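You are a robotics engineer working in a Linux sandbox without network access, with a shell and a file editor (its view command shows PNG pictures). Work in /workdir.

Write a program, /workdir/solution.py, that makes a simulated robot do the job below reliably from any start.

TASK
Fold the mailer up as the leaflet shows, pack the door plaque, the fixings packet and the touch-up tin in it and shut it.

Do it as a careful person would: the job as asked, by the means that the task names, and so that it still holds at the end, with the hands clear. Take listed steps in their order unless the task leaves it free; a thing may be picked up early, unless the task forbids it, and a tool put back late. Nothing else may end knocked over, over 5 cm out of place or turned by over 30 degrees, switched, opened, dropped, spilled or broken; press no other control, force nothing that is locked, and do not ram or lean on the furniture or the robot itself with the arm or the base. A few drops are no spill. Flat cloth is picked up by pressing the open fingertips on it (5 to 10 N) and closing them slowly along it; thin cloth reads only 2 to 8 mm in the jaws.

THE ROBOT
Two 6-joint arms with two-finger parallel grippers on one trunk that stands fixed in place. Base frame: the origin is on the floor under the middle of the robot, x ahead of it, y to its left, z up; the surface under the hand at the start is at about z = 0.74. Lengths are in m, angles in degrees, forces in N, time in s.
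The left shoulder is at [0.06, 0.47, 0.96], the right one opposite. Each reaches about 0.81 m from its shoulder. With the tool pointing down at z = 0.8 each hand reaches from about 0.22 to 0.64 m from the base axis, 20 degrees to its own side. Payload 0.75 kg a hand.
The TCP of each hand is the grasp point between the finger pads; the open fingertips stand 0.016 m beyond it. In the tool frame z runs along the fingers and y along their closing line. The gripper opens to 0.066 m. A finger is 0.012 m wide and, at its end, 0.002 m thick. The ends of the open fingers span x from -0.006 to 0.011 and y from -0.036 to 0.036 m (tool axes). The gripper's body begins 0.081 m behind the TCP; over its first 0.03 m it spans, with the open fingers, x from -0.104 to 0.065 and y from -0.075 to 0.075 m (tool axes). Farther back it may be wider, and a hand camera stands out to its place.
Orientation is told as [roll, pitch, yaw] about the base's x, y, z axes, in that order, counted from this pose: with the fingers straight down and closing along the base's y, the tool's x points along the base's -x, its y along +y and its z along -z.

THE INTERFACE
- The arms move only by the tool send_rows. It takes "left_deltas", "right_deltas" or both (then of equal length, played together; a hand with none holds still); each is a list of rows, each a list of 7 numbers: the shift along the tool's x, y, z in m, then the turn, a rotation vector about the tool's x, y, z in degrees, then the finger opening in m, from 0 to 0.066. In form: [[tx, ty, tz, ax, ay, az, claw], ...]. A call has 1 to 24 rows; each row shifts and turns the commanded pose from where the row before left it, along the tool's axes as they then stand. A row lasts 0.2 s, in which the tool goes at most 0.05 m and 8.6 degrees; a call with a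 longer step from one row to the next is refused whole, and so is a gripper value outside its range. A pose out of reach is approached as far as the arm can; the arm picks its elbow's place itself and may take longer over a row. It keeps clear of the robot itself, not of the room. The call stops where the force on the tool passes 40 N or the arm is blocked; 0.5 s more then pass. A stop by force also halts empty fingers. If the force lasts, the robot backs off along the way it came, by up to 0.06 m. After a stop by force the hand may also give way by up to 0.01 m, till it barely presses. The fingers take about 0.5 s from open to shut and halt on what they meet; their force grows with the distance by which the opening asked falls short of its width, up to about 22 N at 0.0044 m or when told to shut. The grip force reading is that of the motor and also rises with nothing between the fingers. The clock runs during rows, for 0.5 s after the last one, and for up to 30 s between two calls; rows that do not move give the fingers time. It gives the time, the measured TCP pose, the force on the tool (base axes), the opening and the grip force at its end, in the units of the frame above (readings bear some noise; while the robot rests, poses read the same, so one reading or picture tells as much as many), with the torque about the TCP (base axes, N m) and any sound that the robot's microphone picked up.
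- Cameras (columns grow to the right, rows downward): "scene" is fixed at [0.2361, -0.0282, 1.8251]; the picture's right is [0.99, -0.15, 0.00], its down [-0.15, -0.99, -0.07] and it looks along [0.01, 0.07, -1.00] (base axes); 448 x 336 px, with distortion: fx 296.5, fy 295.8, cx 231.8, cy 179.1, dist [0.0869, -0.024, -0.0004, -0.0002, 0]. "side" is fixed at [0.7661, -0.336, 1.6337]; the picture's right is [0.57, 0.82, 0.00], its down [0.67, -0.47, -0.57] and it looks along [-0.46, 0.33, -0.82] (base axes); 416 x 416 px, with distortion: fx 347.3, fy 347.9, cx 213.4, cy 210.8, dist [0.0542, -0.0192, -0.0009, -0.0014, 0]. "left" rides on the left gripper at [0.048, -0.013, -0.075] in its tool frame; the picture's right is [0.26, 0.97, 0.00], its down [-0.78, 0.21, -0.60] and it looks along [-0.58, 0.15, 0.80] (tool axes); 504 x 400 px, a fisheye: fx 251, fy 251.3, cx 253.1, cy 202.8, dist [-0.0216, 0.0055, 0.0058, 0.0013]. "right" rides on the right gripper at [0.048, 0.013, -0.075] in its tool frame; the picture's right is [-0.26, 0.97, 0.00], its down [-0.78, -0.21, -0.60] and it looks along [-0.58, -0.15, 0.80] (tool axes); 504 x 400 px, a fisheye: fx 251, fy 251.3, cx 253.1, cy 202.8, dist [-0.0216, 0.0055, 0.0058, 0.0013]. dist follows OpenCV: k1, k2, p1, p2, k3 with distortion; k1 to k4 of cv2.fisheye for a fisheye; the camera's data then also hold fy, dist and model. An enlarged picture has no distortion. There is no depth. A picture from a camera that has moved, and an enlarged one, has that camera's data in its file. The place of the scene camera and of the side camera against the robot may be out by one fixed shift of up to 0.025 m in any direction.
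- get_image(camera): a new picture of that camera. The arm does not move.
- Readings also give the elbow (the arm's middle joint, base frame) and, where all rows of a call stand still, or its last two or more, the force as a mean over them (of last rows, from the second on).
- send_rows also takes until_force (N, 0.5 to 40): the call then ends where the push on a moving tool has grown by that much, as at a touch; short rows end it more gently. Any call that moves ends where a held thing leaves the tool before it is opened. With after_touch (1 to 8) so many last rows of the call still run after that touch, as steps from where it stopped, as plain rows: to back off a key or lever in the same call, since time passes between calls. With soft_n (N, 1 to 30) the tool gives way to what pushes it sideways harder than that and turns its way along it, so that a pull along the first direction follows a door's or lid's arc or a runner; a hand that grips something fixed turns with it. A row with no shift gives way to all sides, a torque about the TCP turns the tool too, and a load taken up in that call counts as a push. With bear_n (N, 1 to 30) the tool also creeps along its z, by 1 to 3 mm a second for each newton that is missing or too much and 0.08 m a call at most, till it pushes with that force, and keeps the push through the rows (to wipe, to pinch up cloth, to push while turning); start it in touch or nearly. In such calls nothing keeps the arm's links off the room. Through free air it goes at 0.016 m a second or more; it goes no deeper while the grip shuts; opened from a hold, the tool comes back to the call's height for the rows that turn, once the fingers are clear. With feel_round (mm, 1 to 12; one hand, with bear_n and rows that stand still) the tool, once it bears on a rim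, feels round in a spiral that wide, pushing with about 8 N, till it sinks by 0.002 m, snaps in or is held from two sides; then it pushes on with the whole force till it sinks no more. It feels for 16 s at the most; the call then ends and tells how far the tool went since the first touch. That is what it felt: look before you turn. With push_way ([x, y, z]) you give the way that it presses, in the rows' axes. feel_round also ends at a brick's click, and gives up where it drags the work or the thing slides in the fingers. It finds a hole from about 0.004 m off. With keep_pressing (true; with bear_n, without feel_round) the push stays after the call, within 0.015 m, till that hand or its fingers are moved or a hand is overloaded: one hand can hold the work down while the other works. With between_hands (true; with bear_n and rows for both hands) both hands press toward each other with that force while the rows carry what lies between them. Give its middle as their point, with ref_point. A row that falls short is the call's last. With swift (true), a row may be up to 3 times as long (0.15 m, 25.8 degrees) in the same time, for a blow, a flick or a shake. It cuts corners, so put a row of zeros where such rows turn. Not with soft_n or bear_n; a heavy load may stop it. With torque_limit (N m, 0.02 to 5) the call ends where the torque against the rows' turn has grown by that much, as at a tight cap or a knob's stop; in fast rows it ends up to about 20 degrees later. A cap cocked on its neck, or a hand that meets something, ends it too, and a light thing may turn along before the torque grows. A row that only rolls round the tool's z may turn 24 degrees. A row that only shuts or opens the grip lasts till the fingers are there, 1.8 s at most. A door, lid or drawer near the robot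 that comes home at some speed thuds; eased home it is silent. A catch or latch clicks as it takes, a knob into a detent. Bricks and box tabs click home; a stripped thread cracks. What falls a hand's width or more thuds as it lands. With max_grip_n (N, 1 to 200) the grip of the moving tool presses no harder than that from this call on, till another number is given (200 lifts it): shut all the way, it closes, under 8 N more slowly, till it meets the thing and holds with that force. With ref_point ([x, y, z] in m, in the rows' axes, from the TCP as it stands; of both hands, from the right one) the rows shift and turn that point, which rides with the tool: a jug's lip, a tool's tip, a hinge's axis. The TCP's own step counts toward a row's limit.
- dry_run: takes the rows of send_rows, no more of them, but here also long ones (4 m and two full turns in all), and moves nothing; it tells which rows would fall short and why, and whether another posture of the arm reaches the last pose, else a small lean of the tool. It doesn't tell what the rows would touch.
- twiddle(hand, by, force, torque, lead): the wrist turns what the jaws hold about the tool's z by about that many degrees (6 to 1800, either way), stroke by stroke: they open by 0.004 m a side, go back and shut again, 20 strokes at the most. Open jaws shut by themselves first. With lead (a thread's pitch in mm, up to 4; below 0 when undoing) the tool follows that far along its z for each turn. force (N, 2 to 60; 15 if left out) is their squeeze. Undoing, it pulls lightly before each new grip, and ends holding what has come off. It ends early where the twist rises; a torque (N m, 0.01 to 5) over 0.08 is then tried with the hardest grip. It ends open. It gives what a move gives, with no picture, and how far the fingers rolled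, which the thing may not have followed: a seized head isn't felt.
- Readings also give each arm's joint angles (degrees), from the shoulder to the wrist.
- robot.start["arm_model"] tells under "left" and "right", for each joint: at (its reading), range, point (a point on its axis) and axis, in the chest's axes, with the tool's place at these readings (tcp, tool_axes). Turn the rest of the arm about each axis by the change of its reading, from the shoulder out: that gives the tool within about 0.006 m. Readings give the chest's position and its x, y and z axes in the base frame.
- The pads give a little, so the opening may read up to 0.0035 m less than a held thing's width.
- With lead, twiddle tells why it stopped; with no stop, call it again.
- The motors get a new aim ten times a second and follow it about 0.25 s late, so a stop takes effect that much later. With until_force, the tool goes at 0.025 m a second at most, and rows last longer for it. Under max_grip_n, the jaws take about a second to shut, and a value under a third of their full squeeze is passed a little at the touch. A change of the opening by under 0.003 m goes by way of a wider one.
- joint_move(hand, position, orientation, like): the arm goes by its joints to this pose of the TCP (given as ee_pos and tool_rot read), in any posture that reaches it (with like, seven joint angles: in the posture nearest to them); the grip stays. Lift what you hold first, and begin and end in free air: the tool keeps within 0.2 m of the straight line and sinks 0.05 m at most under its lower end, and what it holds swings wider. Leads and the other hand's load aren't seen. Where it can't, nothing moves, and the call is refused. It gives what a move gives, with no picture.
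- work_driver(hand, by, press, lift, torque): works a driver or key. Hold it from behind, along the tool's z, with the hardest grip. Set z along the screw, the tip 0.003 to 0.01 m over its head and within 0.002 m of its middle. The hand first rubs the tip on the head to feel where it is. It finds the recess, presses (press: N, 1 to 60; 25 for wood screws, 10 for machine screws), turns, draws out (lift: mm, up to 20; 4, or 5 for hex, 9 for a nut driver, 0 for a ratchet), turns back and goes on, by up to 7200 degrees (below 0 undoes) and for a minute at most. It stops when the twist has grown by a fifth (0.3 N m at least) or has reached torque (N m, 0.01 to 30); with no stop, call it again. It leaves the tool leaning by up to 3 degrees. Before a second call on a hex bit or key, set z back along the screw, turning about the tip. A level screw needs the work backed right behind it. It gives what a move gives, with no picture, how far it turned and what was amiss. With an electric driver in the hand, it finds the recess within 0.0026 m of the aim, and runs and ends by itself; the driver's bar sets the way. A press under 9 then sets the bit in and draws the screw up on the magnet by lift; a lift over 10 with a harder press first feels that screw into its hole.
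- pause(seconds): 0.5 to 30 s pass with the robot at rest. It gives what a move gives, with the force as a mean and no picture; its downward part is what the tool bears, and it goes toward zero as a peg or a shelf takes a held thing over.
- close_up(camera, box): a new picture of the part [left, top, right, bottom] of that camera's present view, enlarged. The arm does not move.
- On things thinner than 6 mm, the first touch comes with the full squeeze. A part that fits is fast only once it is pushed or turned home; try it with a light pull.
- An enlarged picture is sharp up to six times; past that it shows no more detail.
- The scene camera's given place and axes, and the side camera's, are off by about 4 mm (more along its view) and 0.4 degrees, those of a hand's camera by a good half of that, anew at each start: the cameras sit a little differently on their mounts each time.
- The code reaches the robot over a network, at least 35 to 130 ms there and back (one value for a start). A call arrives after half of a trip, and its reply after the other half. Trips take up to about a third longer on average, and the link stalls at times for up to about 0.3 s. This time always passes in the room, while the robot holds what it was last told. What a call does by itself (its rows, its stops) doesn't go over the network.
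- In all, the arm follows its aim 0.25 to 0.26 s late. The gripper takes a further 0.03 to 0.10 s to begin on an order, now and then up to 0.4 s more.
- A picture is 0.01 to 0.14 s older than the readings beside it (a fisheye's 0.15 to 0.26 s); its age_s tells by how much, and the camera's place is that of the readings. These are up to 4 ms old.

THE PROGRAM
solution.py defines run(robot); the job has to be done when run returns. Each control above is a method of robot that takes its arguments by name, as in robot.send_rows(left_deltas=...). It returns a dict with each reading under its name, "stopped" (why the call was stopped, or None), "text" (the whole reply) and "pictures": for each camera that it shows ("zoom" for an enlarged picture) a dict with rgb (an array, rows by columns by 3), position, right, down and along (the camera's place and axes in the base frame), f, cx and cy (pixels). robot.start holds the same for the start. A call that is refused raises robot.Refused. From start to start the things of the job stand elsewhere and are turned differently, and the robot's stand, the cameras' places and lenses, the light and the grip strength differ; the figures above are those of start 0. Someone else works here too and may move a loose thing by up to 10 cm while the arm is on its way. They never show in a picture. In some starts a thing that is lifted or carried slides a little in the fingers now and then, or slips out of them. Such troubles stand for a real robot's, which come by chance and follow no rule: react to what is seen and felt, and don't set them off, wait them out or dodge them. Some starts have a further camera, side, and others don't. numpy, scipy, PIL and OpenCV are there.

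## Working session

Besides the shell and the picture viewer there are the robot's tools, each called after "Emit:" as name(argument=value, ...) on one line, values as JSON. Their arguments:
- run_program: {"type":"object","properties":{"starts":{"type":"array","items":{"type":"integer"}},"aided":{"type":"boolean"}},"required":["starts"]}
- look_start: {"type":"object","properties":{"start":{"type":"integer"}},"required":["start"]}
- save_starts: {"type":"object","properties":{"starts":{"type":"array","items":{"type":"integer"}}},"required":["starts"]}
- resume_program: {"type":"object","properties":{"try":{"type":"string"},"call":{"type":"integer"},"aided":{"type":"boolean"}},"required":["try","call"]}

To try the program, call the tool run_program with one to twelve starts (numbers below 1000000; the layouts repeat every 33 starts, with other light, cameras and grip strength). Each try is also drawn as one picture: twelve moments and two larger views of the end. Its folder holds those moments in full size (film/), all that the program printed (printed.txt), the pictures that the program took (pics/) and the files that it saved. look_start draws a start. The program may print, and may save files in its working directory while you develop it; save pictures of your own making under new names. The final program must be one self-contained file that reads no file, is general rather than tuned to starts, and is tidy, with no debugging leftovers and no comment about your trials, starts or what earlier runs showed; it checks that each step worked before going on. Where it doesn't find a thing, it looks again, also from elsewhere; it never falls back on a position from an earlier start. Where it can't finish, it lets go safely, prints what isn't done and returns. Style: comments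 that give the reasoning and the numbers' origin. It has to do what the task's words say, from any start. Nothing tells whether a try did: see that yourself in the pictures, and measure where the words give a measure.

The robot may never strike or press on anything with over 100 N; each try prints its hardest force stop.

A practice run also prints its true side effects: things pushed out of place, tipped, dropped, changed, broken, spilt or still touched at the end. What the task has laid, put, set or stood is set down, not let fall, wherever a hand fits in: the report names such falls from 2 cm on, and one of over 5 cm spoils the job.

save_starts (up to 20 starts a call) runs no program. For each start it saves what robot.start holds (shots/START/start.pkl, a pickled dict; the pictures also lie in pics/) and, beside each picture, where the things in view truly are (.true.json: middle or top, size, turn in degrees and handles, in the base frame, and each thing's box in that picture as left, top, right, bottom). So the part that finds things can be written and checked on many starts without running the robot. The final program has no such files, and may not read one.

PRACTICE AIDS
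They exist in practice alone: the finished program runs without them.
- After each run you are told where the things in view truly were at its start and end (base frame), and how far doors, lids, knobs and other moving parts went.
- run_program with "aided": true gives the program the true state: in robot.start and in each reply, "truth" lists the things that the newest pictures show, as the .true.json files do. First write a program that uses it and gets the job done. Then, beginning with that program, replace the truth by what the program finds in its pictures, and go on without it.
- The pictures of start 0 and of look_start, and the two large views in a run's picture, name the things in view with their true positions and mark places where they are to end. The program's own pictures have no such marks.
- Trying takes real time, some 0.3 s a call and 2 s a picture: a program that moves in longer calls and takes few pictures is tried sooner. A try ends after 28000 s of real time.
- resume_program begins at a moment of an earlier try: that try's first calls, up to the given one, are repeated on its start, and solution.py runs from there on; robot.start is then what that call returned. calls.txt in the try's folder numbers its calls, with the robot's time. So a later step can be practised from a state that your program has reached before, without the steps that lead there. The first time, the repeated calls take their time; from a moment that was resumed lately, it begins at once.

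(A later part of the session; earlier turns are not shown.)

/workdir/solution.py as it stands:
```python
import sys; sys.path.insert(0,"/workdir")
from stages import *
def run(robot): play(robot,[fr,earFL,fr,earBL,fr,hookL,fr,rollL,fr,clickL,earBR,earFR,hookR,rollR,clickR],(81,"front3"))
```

```bash
cd /workdir; ls; wc -l *.py; cat tools/sol.sh; cat core.py
```

```text
__pycache__
cache
chk.py
core.py
dev.py
dry.py
har.py
lib0.py
old_stages.py
pics
runs
shots
solution.py
stages.py
start0
tools
view
vis.py
vis2.py
   136 chk.py
   303 core.py
    86 dev.py
    36 dry.py
    83 har.py
    81 lib0.py
   264 old_stages.py
     3 solution.py
   388 stages.py
   110 vis.py
    58 vis2.py
  1548 total
#!/bin/bash
# usage: sol.sh "a,b,c" [run ck]
R=""; [ -n "$2" ] && R=",($2,\"$3\")"
printf 'import sys; sys.path.insert(0,"/workdir")\nfrom stages import *\ndef run(robot): play(robot,[%s]%s)\n' "$1" "$R" > /workdir/solution.py
cd /workdir && python3 -c "import solution"
import numpy as np
import cv2
from scipy.optimize import least_squares
from scipy.spatial.transform import Rotation

HANDS = ("left", "right")
TABLE = 0.74
R_DOWN = np.diag([-1.0, 1.0, -1.0])
TIP = np.array([0.003, 0.0, 0.0163])
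MAX_OPEN = 0.066
JOINTS = [0, 1, 3, 4, 5, 6]
LAG = np.radians([[-0.15, -1.85, -0.3, -0.1, -0.3, -0.3], [0.15, 0.25, 0.65, 0.3, 0.1, 0.1]])


STIFFNESS = np.array([140, 170, 250, 70, 100, 30.0])


def rot(v):
    return cv2.Rodrigues(np.asarray(v, float))[0]


def rotvec(R):
    return Rotation.from_matrix(R).as_rotvec()


def unit(v):
    v = np.asarray(v, float)
    return v / np.linalg.norm(v)


def frame(z, y):
    z = unit(z)
    y = unit(np.asarray(y, float) - z * np.dot(y, z))
    return np.stack([np.cross(y, z), y, z], 1)


def project(c, P):
    P = np.atleast_2d(P) - c["position"]
    x, y, z = P @ c["right"], P @ c["down"], P @ c["along"]
    if c.get("model") == "fisheye":
        r = np.hypot(x, y) + 1e-12
        th = np.minimum(np.arctan2(r, z), 1.5)
        k = c["dist"]
        d = th * (1 + k[0] * th**2 + k[1] * th**4 + k[2] * th**6 + k[3] * th**8)
        u, v = d * x / r, d * y / r
    else:
        z = np.maximum(z, 1e-3)
        u, v = x / z, y / z
        if c.get("model") == "radial":
            k1, k2, p1, p2, k3 = c["dist"]
            r2 = np.minimum(u * u + v * v, 1.5)
            s = 1 + k1 * r2 + k2 * r2**2 + k3 * r2**3
            u, v = (u * s + 2 * p1 * u * v + p2 * (r2 + 2 * u * u),
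                    v * s + p1 * (r2 + 2 * v * v) + 2 * p2 * u * v)
    return np.stack([c["f"] * u + c["cx"], c.get("fy", c["f"]) * v + c["cy"]], 1)


def carried(c, R, t):
    """The camera after the rigid motion x -> R x + t."""
    d = dict(c, position=R @ c["position"] + t)
    for k in ("right", "down", "along"):
        d[k] = R @ c[k]
    return d


def nudged(c, x, about):
    R = rot(x[:3])
    return carried(c, R, about - R @ about + x[3:])


class Arm:
    """th: 6 joint offsets, 3 base shift, 2 base tilt, 6 camera mount"""
    PRIOR = np.r_[[0.03, 0.02, 0.02, 0.07, 0.07, 0.05], [0.01] * 3, [0.002] * 2, [0.003] * 3, [0.0025] * 3]

    def __init__(self, name, start):
        m = start["arm_model"][name]
        self.name = name
        chest, axes = np.array(start["chest position"]), np.array(start["chest axes"]).T
        self.at = np.radians(m["at"])[JOINTS]
        self.limits = np.radians(m["range"])[JOINTS]
        self.axes = [axes @ unit(m["axis"][j]) for j in JOINTS]
        self.points = [chest + axes @ m["point"][j] for j in JOINTS]
        self.tcp = chest + axes @ m["tcp"]
        self.tool = Rotation.from_matrix(axes @ np.array(m["tool_axes"]).T).as_matrix()
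        self.th = np.zeros(17)
        self.read(start)
        self.aim = self.pose_read
        self.goal_q = self.q.copy()
        self.side = np.zeros(6)
        self.push = np.zeros(3)
        self.bend = np.zeros(6)
        self.lag = LAG.copy()
        self.grip = min(self.opening, MAX_OPEN)

    def fk(self, q):
        R, t, A, O = np.eye(3), np.zeros(3), [], []
        for a, o, d in zip(self.axes, self.points, q - self.at):
            a, o = R @ a, R @ o + t
            Q = rot(a * d)
            R, t = Q @ R, Q @ (t - o) + o
            A.append(a)
            O.append(o)
        p = R @ self.tcp + t
        return p, R @ self.tool, np.vstack([np.transpose(A), np.cross(A, p - np.array(O)).T])

    def true(self, q, th=None):
        th = self.th if th is None else th
        p, R, J = self.fk(q + th[:6])
        Q = rot([th[9], th[10], 0])
        return self.points[1] + Q @ (p - self.points[1]) + th[6:9], Q @ R, J

    def ik(self, p, R, q, model=None):
        for _ in range(40):
            p1, R1, J = (model or self.true)(q)
            e = np.r_[rotvec(R @ R1.T), p - p1]
            if np.abs(e).max() < 1e-5:
                return q
            dq = np.linalg.solve(J.T @ J + 1e-6 * np.eye(6), J.T @ e)
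            q = q + dq * min(1, 0.3 / np.abs(dq).max())
        return None

    def posture(self, p, R):
        """The joint angles for a pose with the wrist bent the usual way, wherever the arm is now."""
        for lean in ([0, 0], [0.8, -0.5], [-0.8, -0.5]):
            q = self.ik(p, R, self.at + [0, 0.3, 0, *lean, 0])
            if q is not None:
                if np.sin(q[4]) < 0:
                    q = q + [0, 0, 0, np.pi, -2 * q[4], np.pi]
                return (q + np.pi) % (2 * np.pi) - np.pi

    def read(self, r):
        n = self.name
        R = Rotation.from_euler("xyz", r[n + "_tool_rot"], degrees=True).as_matrix() @ R_DOWN
        self.pose_read = (np.array(r[n + "_ee_pos"]), R)
        q = np.radians(r[n + "_joint angles"])[JOINTS]
        fine = self.ik(*self.pose_read, q, self.fk)
        self.q = fine if fine is not None and np.abs(fine - q).max() < 0.01 else q
        self.opening = r[n + "_opening"]
        self.force = np.array(r[n + "_wrist_force"])

    @property
    def pose(self):
        return self.true(self.q)[:2]

    @property
    def goal(self):
        return self.true(self.goal_q)[:2]

    def in_tool(self, c):
        p, R = self.pose_read
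        return carried(c, R.T, -R.T @ p)

    def camera(self, c_tool, q=None, th=None):
        th = self.th if th is None else th
        p, R, _ = self.true(self.q if q is None else q, th)
        return carried(nudged(c_tool, th[11:], c_tool["position"]), R, p)

    def row(self, q, grip, push):
        _, R, J = self.fk(q)
        bend = J.T @ np.r_[np.cross(R @ TIP, push), push] / STIFFNESS
        self.side = np.clip(self.side + (q + bend - self.goal_q - self.bend) / np.radians(0.15), -1, 1)
        self.goal_q, self.grip, self.push, self.bend = q, grip, push, bend
        lag = self.lag[0] + (self.lag[1] - self.lag[0]) * (self.side + 1) / 2
        lag[1] *= np.hypot(*(self.aim[0] - self.points[1])[:2]) / 0.5
        p, R, _ = self.fk(q + bend + lag)
        p0, R0 = self.aim
        self.aim = (p, R)
        return [*map(float, R0.T @ (p - p0)), *map(float, np.degrees(rotvec(R0.T @ R))), float(grip)]

    def learn(self, joints, gain):
        for j in np.flatnonzero(joints & (np.abs(self.side) > 0.99)):
            k = int(self.side[j] > 0)
            self.lag[k, j] += gain * np.clip(self.goal_q[j] - self.q[j], -0.015, 0.015)
        self.lag = np.clip(self.lag, LAG - 0.025, LAG + 0.025)
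        self.lag[1] = np.maximum(self.lag[1], self.lag[0] + 0.4 * (LAG[1] - LAG[0]))

    def resync(self):
        self.aim = self.pose_read
        self.goal_q = self.q.copy()
        self.side, self.push, self.bend = np.zeros(6), np.zeros(3), np.zeros(6)


class Trouble(Exception):
    pass


class Body:
    def __init__(self, robot):
        self.robot = robot
        self.reply = robot.start
        self.arm = {h: Arm(h, robot.start) for h in HANDS}
        self.sounds = []

    def take(self, r):
        self.reply = r
        for a in self.arm.values():
            a.read(r)
        return r

    def jump(self, hand, p, R):
        a = self.arm[hand]
        q = a.ik(np.asarray(p, float), R, a.goal_q)
        p, R, _ = a.fk(q)
        rpy = Rotation.from_matrix(R @ R_DOWN).as_euler("xyz", degrees=True)
        like = np.insert(np.degrees(q), 2, 0)
        self.take(self.robot.joint_move(hand=hand, position=p.tolist(), orientation=rpy.tolist(), like=like.tolist()))
        a.aim, a.goal_q = (p, R), q
        a.side[:] = 0

    def move(self, step=0.025, turn=6.5, **ways):
        """ways: hand -> list of (p, R, opening); the hands pass their n-th waypoints together."""
        opts = {k: ways.pop(k) for k in list(ways) if k not in HANDS}
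        ways = {h: w for h, w in ways.items() if w}
        state = {h: (*self.arm[h].goal, self.arm[h].grip, self.arm[h].push, self.arm[h].goal_q) for h in ways}
        plan = {h: [] for h in ways}
        for i in range(max(map(len, ways.values()))):
            legs, n = {}, 1
            for h, w in ways.items():
                p, R, g, F, _ = state[h]
                p2, R2, g2, F2 = (*w[i], np.zeros(3))[:4] if i < len(w) and w[i] is not None else (p, R, g, F)
                legs[h] = (p2 - p, rotvec(R.T @ R2), g if g2 is None else g2, F2 - F)
                n = max(n, np.linalg.norm(legs[h][0]) / step, np.degrees(np.linalg.norm(legs[h][1])) / turn, np.linalg.norm(F2 - F) / 3)
            n = int(np.ceil(n - 1e-3))
            for h, (dp, dr, g, dF) in legs.items():
                p, R, _, F, q = state[h]
                a = self.arm[h]
                for k in range(1, n + 1):
                    q = a.ik(p + dp * k / n, R @ rot(dr * k / n), q)
                    if q is None or np.any(q < a.limits[:, 0]) or np.any(q > a.limits[:, 1]):
                        raise Trouble(f"the {h} hand cannot reach {np.round(p + dp * k / n, 3)} {q if q is None else np.degrees(q).round()}")
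                    plan[h].append((q, g, F + dF * k / n))
                state[h] = (p + dp, R @ rot(dr), g, F + dF, q)
        return self.send(plan, **opts)

    def travel(self, **ways):
        """Like move, but evenly in the joints, so that the wrist unwinds on the way."""
        plan = {h: [] for h in ways}
        now = {h: (self.arm[h].goal_q, self.arm[h].grip) for h in ways}
        for i in range(max(map(len, ways.values()))):
            to = dict(now)
            for h, w in ways.items():
                if i < len(w):
                    q, a = self.arm[h].posture(*w[i][:2]), self.arm[h]
                    if q is None or np.any(q < a.limits[:, 0]) or np.any(q > a.limits[:, 1]):
                        raise Trouble(f"the {h} hand cannot reach {np.round(w[i][0], 3)} {q if q is None else np.degrees(q).round()}")
                    to[h] = (q, now[h][1] if w[i][2] is None else w[i][2])
            n = 1 + int(max(np.max(np.degrees(np.abs(to[h][0] - now[h][0])) / [4, 4, 5, 8, 7, 8]) for h in ways))
            for h in ways:
                plan[h] += [(now[h][0] + (to[h][0] - now[h][0]) * (k + 1) / n, to[h][1], np.zeros(3)) for k in range(n)]
            now = to
        return self.send(plan)

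    def send(self, plan, free=False, **opts):
        before = {h: self.arm[h].q for h in plan}
        rows = {h: [] for h in plan}
        steps_all, owner = list(zip(*plan.values())), []
        for i, steps in enumerate(steps_all):
            new = [np.array(self.arm[h].row(*x)) for h, x in zip(plan, steps)]
            n = int(1 + max(max(np.linalg.norm(d[:3]) / 0.048, np.linalg.norm(d[3:6]) / 8.4) for d in new))
            owner += [i] * n
            for h, d in zip(plan, new):
                rows[h] += [[*(d[:3] @ rot(np.radians(d[3:6]) * k / n) / n).tolist(), *(d[3:6] / n).tolist(), float(d[6])] for k in range(n)]
        for k in range(0, max(map(len, rows.values())), 24):
            r = self.take(self.robot.send_rows(**{h + "_deltas": rows[h][k:k + 24] for h in rows}, **opts))
            extra = [l for l in r["text"].split("\n") if not l.startswith(("time", "left_", "right_", "chest", "stops so far")) and "joints allow" not in l]
            stopped = r["stopped"] or "out of reach" in r["text"]
            if extra:
                print("   >>", r["time"], extra)
            if stopped:
                break
        if stopped:
            keep = {h: (a.goal_q, a.grip, a.push) for h, a in self.arm.items()}
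            for a in self.arm.values():
                a.resync()
            if "left the tool" not in r["text"]:
                raise Trouble(r["stopped"] or "out of reach")
            row = k + int(r["text"].split("stopped in row ")[1].split()[0])
            rest = {h: plan[h][owner[row - 1]:] if h in plan else [keep[h]] * (len(steps_all) - owner[row - 1]) for h in HANDS}
            return self.send(rest, free, **opts)
        elif free:
            for h in plan:
                a = self.arm[h]
                last = plan[h][-1][0] - (plan[h][-2][0] if len(plan[h]) > 1 else before[h])
                a.learn((np.abs(a.q - before[h]) > np.radians(0.3)) & (np.abs(last) > np.radians(0.1)), 0.4)
        return not stopped

    def error(self, hand):
        a = self.arm[hand]
        return a.pose[0] - a.goal[0]

    def settle(self, *hands, tol=0.0008, tries=4):
        for _ in range(tries):
            todo = [h for h in hands if np.linalg.norm(self.error(h)) > tol]
            if not todo:
                return True
            for h in todo:
                a = self.arm[h]
                e = a.goal_q - a.q
                off = np.abs(e) > np.radians([0.05, 0.05, 0.08, 0.15, 0.12, 0.3])
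                a.learn(off & (e * a.side > 0), 0.9)
                a.side = np.where(off, np.sign(e), a.side)
            self.send({h: [(self.arm[h].goal_q, self.arm[h].grip, self.arm[h].push)] * 2 for h in todo})
        return False
```

```bash
cd /workdir; cat har.py; cat dev.py; cat lib0.py
```

```text
"""development harness: stages with checkpoints"""
from dev import *
import glob
Body.take=_take=sys.modules['dev']._take
class Counted:
    def __init__(s,robot,n=0): s.__dict__.update(r=robot,n=n,start=robot.start,Refused=robot.Refused)
    def __getattr__(s,k):
        f=getattr(s.r,k)
        def g(**a):
            s.n+=1; return f(**a)
        return g
class S: pass
def save(s,name):
    s.last=dict(LAST); B=s.B; rb=B.robot; rp=B.reply; B.robot=None; B.reply={k:v for k,v in rp.items() if k!='pictures'}
    pickle.dump((s,rb.n,rb.start),open(f'ck_{name}.pkl','wb')); B.robot=rb; B.reply=rp; print(f'== {name} call {rb.n}')
def play(robot,stages,resume=None):
    if resume:
        s,n,st=pickle.load(open(glob.glob('/workdir/runs/%03d_*/ck_%s.pkl'%resume)[0],'rb')); s.B.robot=Counted(robot,n); s.B.robot.start=st; LAST.update(getattr(s,'last',{}))
        d=max(np.abs(np.array(robot.start[h+'_ee_pos'])-s.B.reply[h+'_ee_pos']).max() for h in HANDS)
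        if d>.001: print('RESUME MISMATCH',d)
    else:
        s=S(); s.B,s.box=begin(Counted(robot))
    for f in stages:
        f(s); save(s,f.__name__)
def see(s,*cams):
    T={}
    for c in cams or('scene','side'):
        if c in s.B.robot.start['pictures']: r=s.B.robot.get_image(camera=c); T.update({t['name']:t for t in r['truth']})
    s.B.reply=dict(s.B.reply,truth=list(T.values())); LAST.update(tang(s.B.reply))
def shot(s,P=(0,0,30),half=60,cam='side'):
    r=zoom(s.B.robot,cam,s.B.robot.start['pictures'][cam],s.box.p(*P),half); return r
def ints(v): return str(np.round(v).astype(int).tolist()).replace(' ','')
def st(s,tag,keys=None,f=(0,0),force=False):
    B,box=s.B,s.box; r=B.reply; m=truth(r).get('mailer'); t=tang(r); LAST.update(t); o=f'{tag} {r["time"]:.0f}s'
    for h,k in zip(HANDS,f):
        if k is not None: o+=f' {h[0].upper()}'+ints(box.tip(B.arm[h],k))+('F'+ints(box.R.T@B.arm[h].force) if force else '')
    if m: o+=' M'+str(box.inv(np.array(m['centre'])).round().astype(int).tolist()).replace(' ','')+f"{m['yaw']-np.degrees(box.yaw):+.0f} t{m['tilt']}"
    print(o,' '.join(f'{k}={v:g}' for k,v in sorted(t.items()) if (k in keys if keys else abs(v)>.9)))
def drag(s,to,X=110,Y=40,F=5.5,lean=15,az=0):
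    B,box=s.B,s.box
    P=lambda b,z,f=0,v=(0,0):{h:[b.pose((g*X,np.clip(Y-g*X*np.tan((box.yaw+to.yaw+np.pi)/2),-38,40),z),mir(tilt(lean,az),g),[-1,0,0],F=(0,0,-f))] for h,g in SG.items()}
    B.move(**P(box,60),free=True); B.move(**P(box,12),free=True)
    B.move(**{h:P(box,3)[h]+P(box,3,F)[h] for h in SG},step=.005)
    n=int(max(np.linalg.norm(to.o-box.o),abs(to.yaw-box.yaw)*X/1000)/.006)+1
    W=[P(Box(*(box.o+(to.o-box.o)*t)[:2],box.yaw+(to.yaw-box.yaw)*t),3,F) for t in np.arange(1,n+1)/n]
    B.move(**{h:[w[h][0] for w in W]+[None] for h in SG}); s.box=to; st(s,'dragged',force=True)
    B.move(**{h:P(to,3)[h]+P(to,12)[h]+P(to,60)[h] for h in SG},step=.015)
    s.box=tbox(B.reply)
LOC=pickle.load(open('/workdir/cache/loc.pkl','rb')); LAST={}
def tbox(r):
    T=truth(r); LAST.update(tang(r)); F=fold(LAST); A,W=[],[]
    if 'mailer' in T: A.append([0,0]); W.append(T['mailer']['centre'][:2])
    now=tang(r)
    for n,t in T.items():
        if 'now' not in t: continue
        k=SHORT[n[7:]]; j=k; ok=True
        while PANELS[j]['parent']: ok&=j in now; j=PANELS[j]['parent']
        if ok:
            for p,w in zip(LOC[k],(t['centre'],t['pivot'])): A.append((F[k][:3,:3]@p+F[k][:3,3])[:2]); W.append(w[:2])
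    A=np.array(A)/1000; W=np.array(W); a,w=A-A.mean(0),W-W.mean(0)
    yaw=np.arctan2(np.sum(a[:,0]*w[:,1]-a[:,1]*w[:,0]),np.sum(a*w)) if len(A)>3 else np.radians(T['mailer']['yaw'])
    return Box(*(W.mean(0)-rot([0,0,yaw])[:2,:2]@A.mean(0)),yaw)
def fix(s): s.box=tbox(s.B.reply); return s.box
def torque(th,most,k):
    """hinge moment at th degrees for a hinge that has been bent to `most` before"""
    most=max(most,th,5); return max(0,k*np.radians(th-.58*(most-5)))
def RX(d): return rot([np.radians(d),0,0])
def notch(box,th,X,r,alpha,off,g,t=-1.5,most=0,T=0,k=1.0,load=1):
    """lower finger under the back wall's right corner"""
    Q=RX(th); a,o=np.radians([alpha,off]); ax=Q@np.array([np.cos(a)*np.cos(o),np.sin(a)*np.cos(o),np.sin(o)])
    f=load*torque(th,most,k)/(r/1000)
    return box.pose(Q@[X,r,t]+[0,54,1.5],-ax,-Q[:,2],g,1,Q@[0,-T*f,f])
def ori(lean,az,roll):
    z=tilt(lean,az); a=np.radians(az); y0=np.array([np.sin(a),-np.cos(a),0]); return z,rot(z*np.radians(roll))@y0
def goto(s,to,tol=.008):
    for i in range(3):
        if np.linalg.norm(to.o-s.box.o)<tol and abs(to.yaw-s.box.yaw)<.045: break
        drag(s,Box(*(to.o+.07*(to.o-s.box.o))[:2],to.yaw+.2*(to.yaw-s.box.yaw)),Y=40 if max(to.o[0],s.box.o[0])<.34 else 0)
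    print('at',s.box.o.round(3).tolist(),round(np.degrees(s.box.yaw),1))
def ex(s,*skip,**ang):
    s.ang=dict(getattr(s,'ang',{}),**ang); s.skip=skip
def snap(s): pass
def angs(s): return dict(LAST,**tang(s.B.reply))
import sys,time,pickle,os
from core import *
from vis2 import *
from vis import fit_cam
from lib0 import truth, zoom
np.set_printoptions(precision=2,suppress=True,linewidth=200)
SHORT={'front wall':'front','back wall':'back','lid':'lid','tuck flap':'tuck'}
for s,n in(('left','L'),('right','R')):
    for a,b in(('outer wall','outer'),('wall top','top'),('inner wall','inner'),('back ear','earB'),('front ear','earF'),('lid wing','wing')): SHORT[f'{s} {a}']=b+n
def tang(r): return {SHORT[n[7:]]:t['now'] for n,t in truth(r).items() if 'now' in t}
class Box:
    def __init__(s,x,y,yaw): s.set(x,y,yaw)
    def set(s,x,y,yaw): s.o=np.array([x,y,TABLE]); s.yaw=yaw; s.R=rot([0,0,yaw])
    def p(s,*v): return s.o+s.R@np.array(v,float)/1000
    def inv(s,p): return s.R.T@(p-s.o)*1000
    def pose(s,tip,z,y,g=0,finger=0,F=(0,0,0)):
        R=s.R@frame(z,y); return (s.p(*tip)-R@(TIP+[0,finger*g/2,0]),R,g,s.R@np.array(F,float))
    def tip(s,a,finger=0):
        p,R=a.pose; return s.inv(p+R@(TIP+[0,finger*a.opening/2,0])).round(1)
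def tbox(r):
    m=truth(r)['mailer']; return Box(*m['centre'][:2],np.radians(m['yaw']))
def tilt(deg,az):
    """tool axis leaning so that the hand lies toward azimuth az (box frame)"""
    a,z=np.radians(deg),np.radians(az); return np.array([-np.sin(a)*np.cos(z),-np.sin(a)*np.sin(z),-np.cos(a)])
def calibrate(B,box):
    views={h:[] for h in HANDS}; pics={h:[] for h in HANDS}
    for (x,y,z,lean,az,yaw) in((150,40,170,0,0,0),(150,110,120,15,0,-35),(190,60,90,35,0,-85),(130,-10,130,25,-40,-60),(120,150,110,20,60,10),(130,60,80,15,0,30)):
        W={}
        for h,s in(('left',-1),('right',1)):
            zz=tilt(lean,az)*[s,1,1]; yy=np.array([-np.cos(np.radians(yaw)),s*np.sin(np.radians(yaw)),0])
            W[h]=[box.pose((s*x,y,z),zz,yy,MAX_OPEN),None]
        B.move(free=True,**W)
        for h in HANDS:
            a=B.arm[h]; ct=a.in_tool(B.robot.get_image(camera=h)['pictures'][h]); pics[h].append(ct)
            c=a.camera(ct); p=a.pose[0]; f=fit_cam(c,box.p(0,0,T),box.R,p)
            if f and f['n']>80: views[h].append((a.q.copy(),ct,f['cam'],p,sqrt_info(np.linalg.inv(f['cov'])/.5**2,np.r_[[.002]*3,[.0005]*3])))
    for h in HANDS:
        a=B.arm[h]; c=dict(pics[h][0],rgb=np.max([p['rgb'] for p in pics[h]],0)); x,H,q=fit_mount(c,a.opening)
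        a.th,r=fit_arm(a,views[h],(x,sqrt_info(H/.4**2,np.r_[[.0005]*3,[.0003]*3])),box.o,box.R)
        print(h,'mount q',q,'res',r,'th',np.degrees(a.th[:6]),a.th[6:9]*1e3,np.degrees(a.th[9:14]),a.th[14:]*1e3)
    return views
def begin(robot):
    B=Body(robot); box=tbox(robot.start)
    B.move(free=True,step=.04,**{h:[(np.array([.33,s*.25,1.0]),R_DOWN,None)] for h,s in(('left',1),('right',-1))})
    key='/workdir/cache/th_%d.pkl'%int(1e4*abs(robot.start['left_ee_pos'][0])+1e7*abs(robot.start['right_ee_pos'][1]))
    if os.path.exists(key):
        for h,th in pickle.load(open(key,'rb')).items(): B.arm[h].th=th
    else:
        calibrate(B,box); pickle.dump({h:B.arm[h].th for h in HANDS},open(key.split('/')[-1],'wb'))
    return B,box
def rep(B,box,tag='',f=(0,0)):
    r=B.reply; m=truth(r).get('mailer'); L,R=B.arm['left'],B.arm['right']
    mm='' if not m else f"M{box.inv(np.array(m['centre'])).round(0)} {m['yaw']} t{m['tilt']}"
    print(tag,r['time'],'L',box.tip(L,f[0]),(box.R.T@L.force).round(0),'R',box.tip(R,f[1]),(box.R.T@R.force).round(0),mm,' '.join(f'{k}={v:.0f}' for k,v in sorted(tang(r).items()) if abs(v)>.9))
def arc(H,u,th,r,t=0):
    """point of a flap with hinge point H, flat direction u (box frame): th degrees up, r along it, t off its mid-plane (inner side +)"""
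    a=np.radians(th); u=np.array([*u,0.]); z=np.array([0,0,1.])
    return np.array([*H,1.5])+r*(u*np.cos(a)+z*np.sin(a))+t*(z*np.cos(a)-u*np.sin(a))
SG={'left':-1,'right':1}
def mir(v,s): return np.array(v,float)*[s,1,1]
def drag(B,box,to,X=125,dz=-6):
    P=lambda b,z:{h:[b.pose((s*X,0,z),mir(tilt(15,-20),s),[-1,0,0])] for h,s in SG.items()}
    B.move(**P(box,60),free=True); B.move(**P(box,12),free=True); B.move(**P(box,dz),step=.005); rep(B,box,'press')
    n=int(max(np.linalg.norm(to.o-box.o),abs(to.yaw-box.yaw)*.125)/.008)+1
    W=[P(Box(*(box.o+(to.o-box.o)*t)[:2],box.yaw+(to.yaw-box.yaw)*t),dz) for t in np.arange(1,n+1)/n]
    B.move(**{h:[w[h][0] for w in W] for h in SG}); rep(B,to,'dragged')
    B.move(**P(to,12),step=.006); rep(B,to,'up'); B.move(**P(to,60),free=True)
    return tbox(B.reply)
LOG=[]
_take=Body.take
def take(s,r):
    _take(s,r)
    for h,a in s.arm.items():
        qc=a.ik(*a.aim,a.q,a.fk); J=a.fk(a.q)[2]
        if qc is not None: LOG.append((h,r['time'],a.q.copy(),qc,a.goal_q.copy(),a.side.copy(),J.T@np.r_[r[h+'_torque'],r[h+'_wrist_force']]))
    pickle.dump(LOG,open('log.pkl','wb'))
    return r
Body.take=take
def tipzoom(robot,a,finger,half=45,cache={}):
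    h=a.name
    if h not in cache: cache[h]=Arm(h,robot.start).in_tool(robot.start['pictures'][h])
    c=nudged(cache[h],a.th[11:],cache[h]['position']); return zoom(robot,h,c,TIP+[0,finger*a.opening/2,0],half)
def seezoom(robot,a,P,half=45,cache={}):
    h=a.name
    if h not in cache: cache[h]=Arm(h,robot.start).in_tool(robot.start['pictures'][h])
    return zoom(robot,h,a.camera(cache[h]),P,half)
import numpy as np, time
from scipy.spatial.transform import Rotation as Rot
np.set_printoptions(precision=4,suppress=True,linewidth=200)
R0=np.diag([-1.,1,-1])
def rpy2R(a): return Rot.from_euler('xyz',a,degrees=True).as_matrix()@R0
def R2rpy(R): return Rot.from_matrix(R@R0).as_euler('xyz',degrees=True)
class Bot:
    def __init__(s,robot):
        s.r=robot; s.last=robot.start
        s.cmd={h:[np.array(s.last[h+'_ee_pos']),rpy2R(s.last[h+'_tool_rot']),min(.066,s.last[h+'_opening'])] for h in('left','right')}
    def meas(s,h): return np.array(s.last[h+'_ee_pos']),rpy2R(s.last[h+'_tool_rot'])
    def path(s,h,wps,step=.03,ang=7):
        p,R,g=s.cmd[h]; out=[]
        for w in wps:
            p2=p if w[0] is None else np.array(w[0],float); R2=R if w[1] is None else w[1]; g2=g if len(w)<3 or w[2] is None else w[2]
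            rv=Rot.from_matrix(R.T@R2).as_rotvec()
            n=int(max(1,np.ceil(np.linalg.norm(p2-p)/step),np.ceil(np.degrees(np.linalg.norm(rv))/ang)))
            for i in range(1,n+1): out.append((p+(p2-p)*i/n,R@Rot.from_rotvec(rv*i/n).as_matrix(),g2))
            p,R,g=p2,R2,g2
        return out
    def go(s,left=None,right=None,step=.03,ang=7,**kw):
        P={h:s.path(h,w,step,ang) for h,w in(('left',left),('right',right)) if w}
        n=max(map(len,P.values()))
        for h in P: P[h]+= [P[h][-1]]*(n-len(P[h]))
        for k in range(0,n,24):
            a={}
            for h in P:
                p,R,g=s.cmd[h]; rows=[]
                for p2,R2,g2 in P[h][k:k+24]:
                    rows.append([*map(float,R.T@(p2-p)),*map(float,Rot.from_matrix(R.T@R2).as_rotvec(degrees=True)),float(g2)]); p,R,g=p2,R2,g2
                a[h+'_deltas']=rows; s.cmd[h]=[p,R,g]
            s.last=s.r.send_rows(**a,**kw)
            if s.last['stopped']:
                print('STOP',s.last['stopped'])
                if 'measured one' in s.last['stopped']:
                    for h in s.cmd: s.cmd[h][:2]=s.meas(h)
                break
        return s.last
    def show(s,tag=''):
        for h in('left','right'):
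            p,R=s.meas(h); c=s.cmd[h]
            print(tag,h,'t',s.last['time'],'p',p,'err mm',((p-c[0])*1000).round(1),'rot err',Rot.from_matrix(R@c[1].T).as_rotvec(degrees=True).round(1),'F',s.last[h+'_wrist_force'],'open',s.last[h+'_opening'])
import cv2
def project(c,P):
    P=np.atleast_2d(P)-c['position']; x=P@c['right'];y=P@c['down'];z=P@c['along']
    m=c.get('model'); fy=c.get('fy',c['f'])
    if m=='fisheye':
        r=np.hypot(x,y)+1e-12; th=np.arctan2(r,z); k=c['dist']
        d=th*(1+k[0]*th**2+k[1]*th**4+k[2]*th**6+k[3]*th**8); u,v=d*x/r,d*y/r
    else:
        u,v=x/z,y/z
        if m=='radial':
            k1,k2,p1,p2,k3=c['dist']; r2=u*u+v*v; s=1+k1*r2+k2*r2**2+k3*r2**3
            u,v=u*s+2*p1*u*v+p2*(r2+2*u*u),v*s+p1*(r2+2*v*v)+2*p2*u*v
    return np.stack([c['f']*u+c['cx'],fy*v+c['cy']],1)
def zoom(robot,cam,c,P,half):
    u,v=project(c,P)[0]; H,W=c['rgb'].shape[:2]
    hw=half; hh=half*H/W
    u=min(max(u,hw),W-hw); v=min(max(v,hh),H-hh)
    return robot.close_up(camera=cam,box=[int(u-hw),int(v-hh),int(u+hw),int(v+hh)])
def frame(z,y):
    z=np.array(z,float);z/=np.linalg.norm(z); y=np.array(y,float);y-=z*(y@z);y/=np.linalg.norm(y)
    return np.stack([np.cross(y,z),y,z],1)
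def truth(r):
    return {t['name']:t for t in r.get('truth',[])}
def angs(r):
    T=truth(r); o=[]
    for n in sorted(T):
        if 'now' in T[n] and abs(T[n]['now'])>.4: o.append(f"{''.join(w[0] if w in('left','right','front','back') and len(n.split())>3 else w[:5] for w in n.split()[1:])}={T[n]['now']}")
    m=T.get('mailer',{})
    return f"{m.get('centre')} {m.get('yaw')} t{m.get('tilt')} "+' '.join(o)
class MF:
    def __init__(s,r):
        m=truth(r)['mailer']; s.o=np.array([*m['centre'][:2],.740]); s.R=Rot.from_euler('z',m['yaw'],degrees=True).as_matrix()
    def p(s,x,y,z): return s.o+s.R@np.array([x,y,z])/1000
    def inv(s,p): return s.R.T@(p-s.o)*1000
    def pose(s,tip,z,y,g=0,finger=0):
        R=s.R@frame(z,y)
        return (s.p(*tip)-R@np.array([0,finger*g/2,.016]),R,g)
    def tip(s,b,h,finger=0):
        p,R=b.meas(h); return s.inv(p+R@np.array([0,finger*b.last[h+'_opening']/2,.016])).round(1)
```

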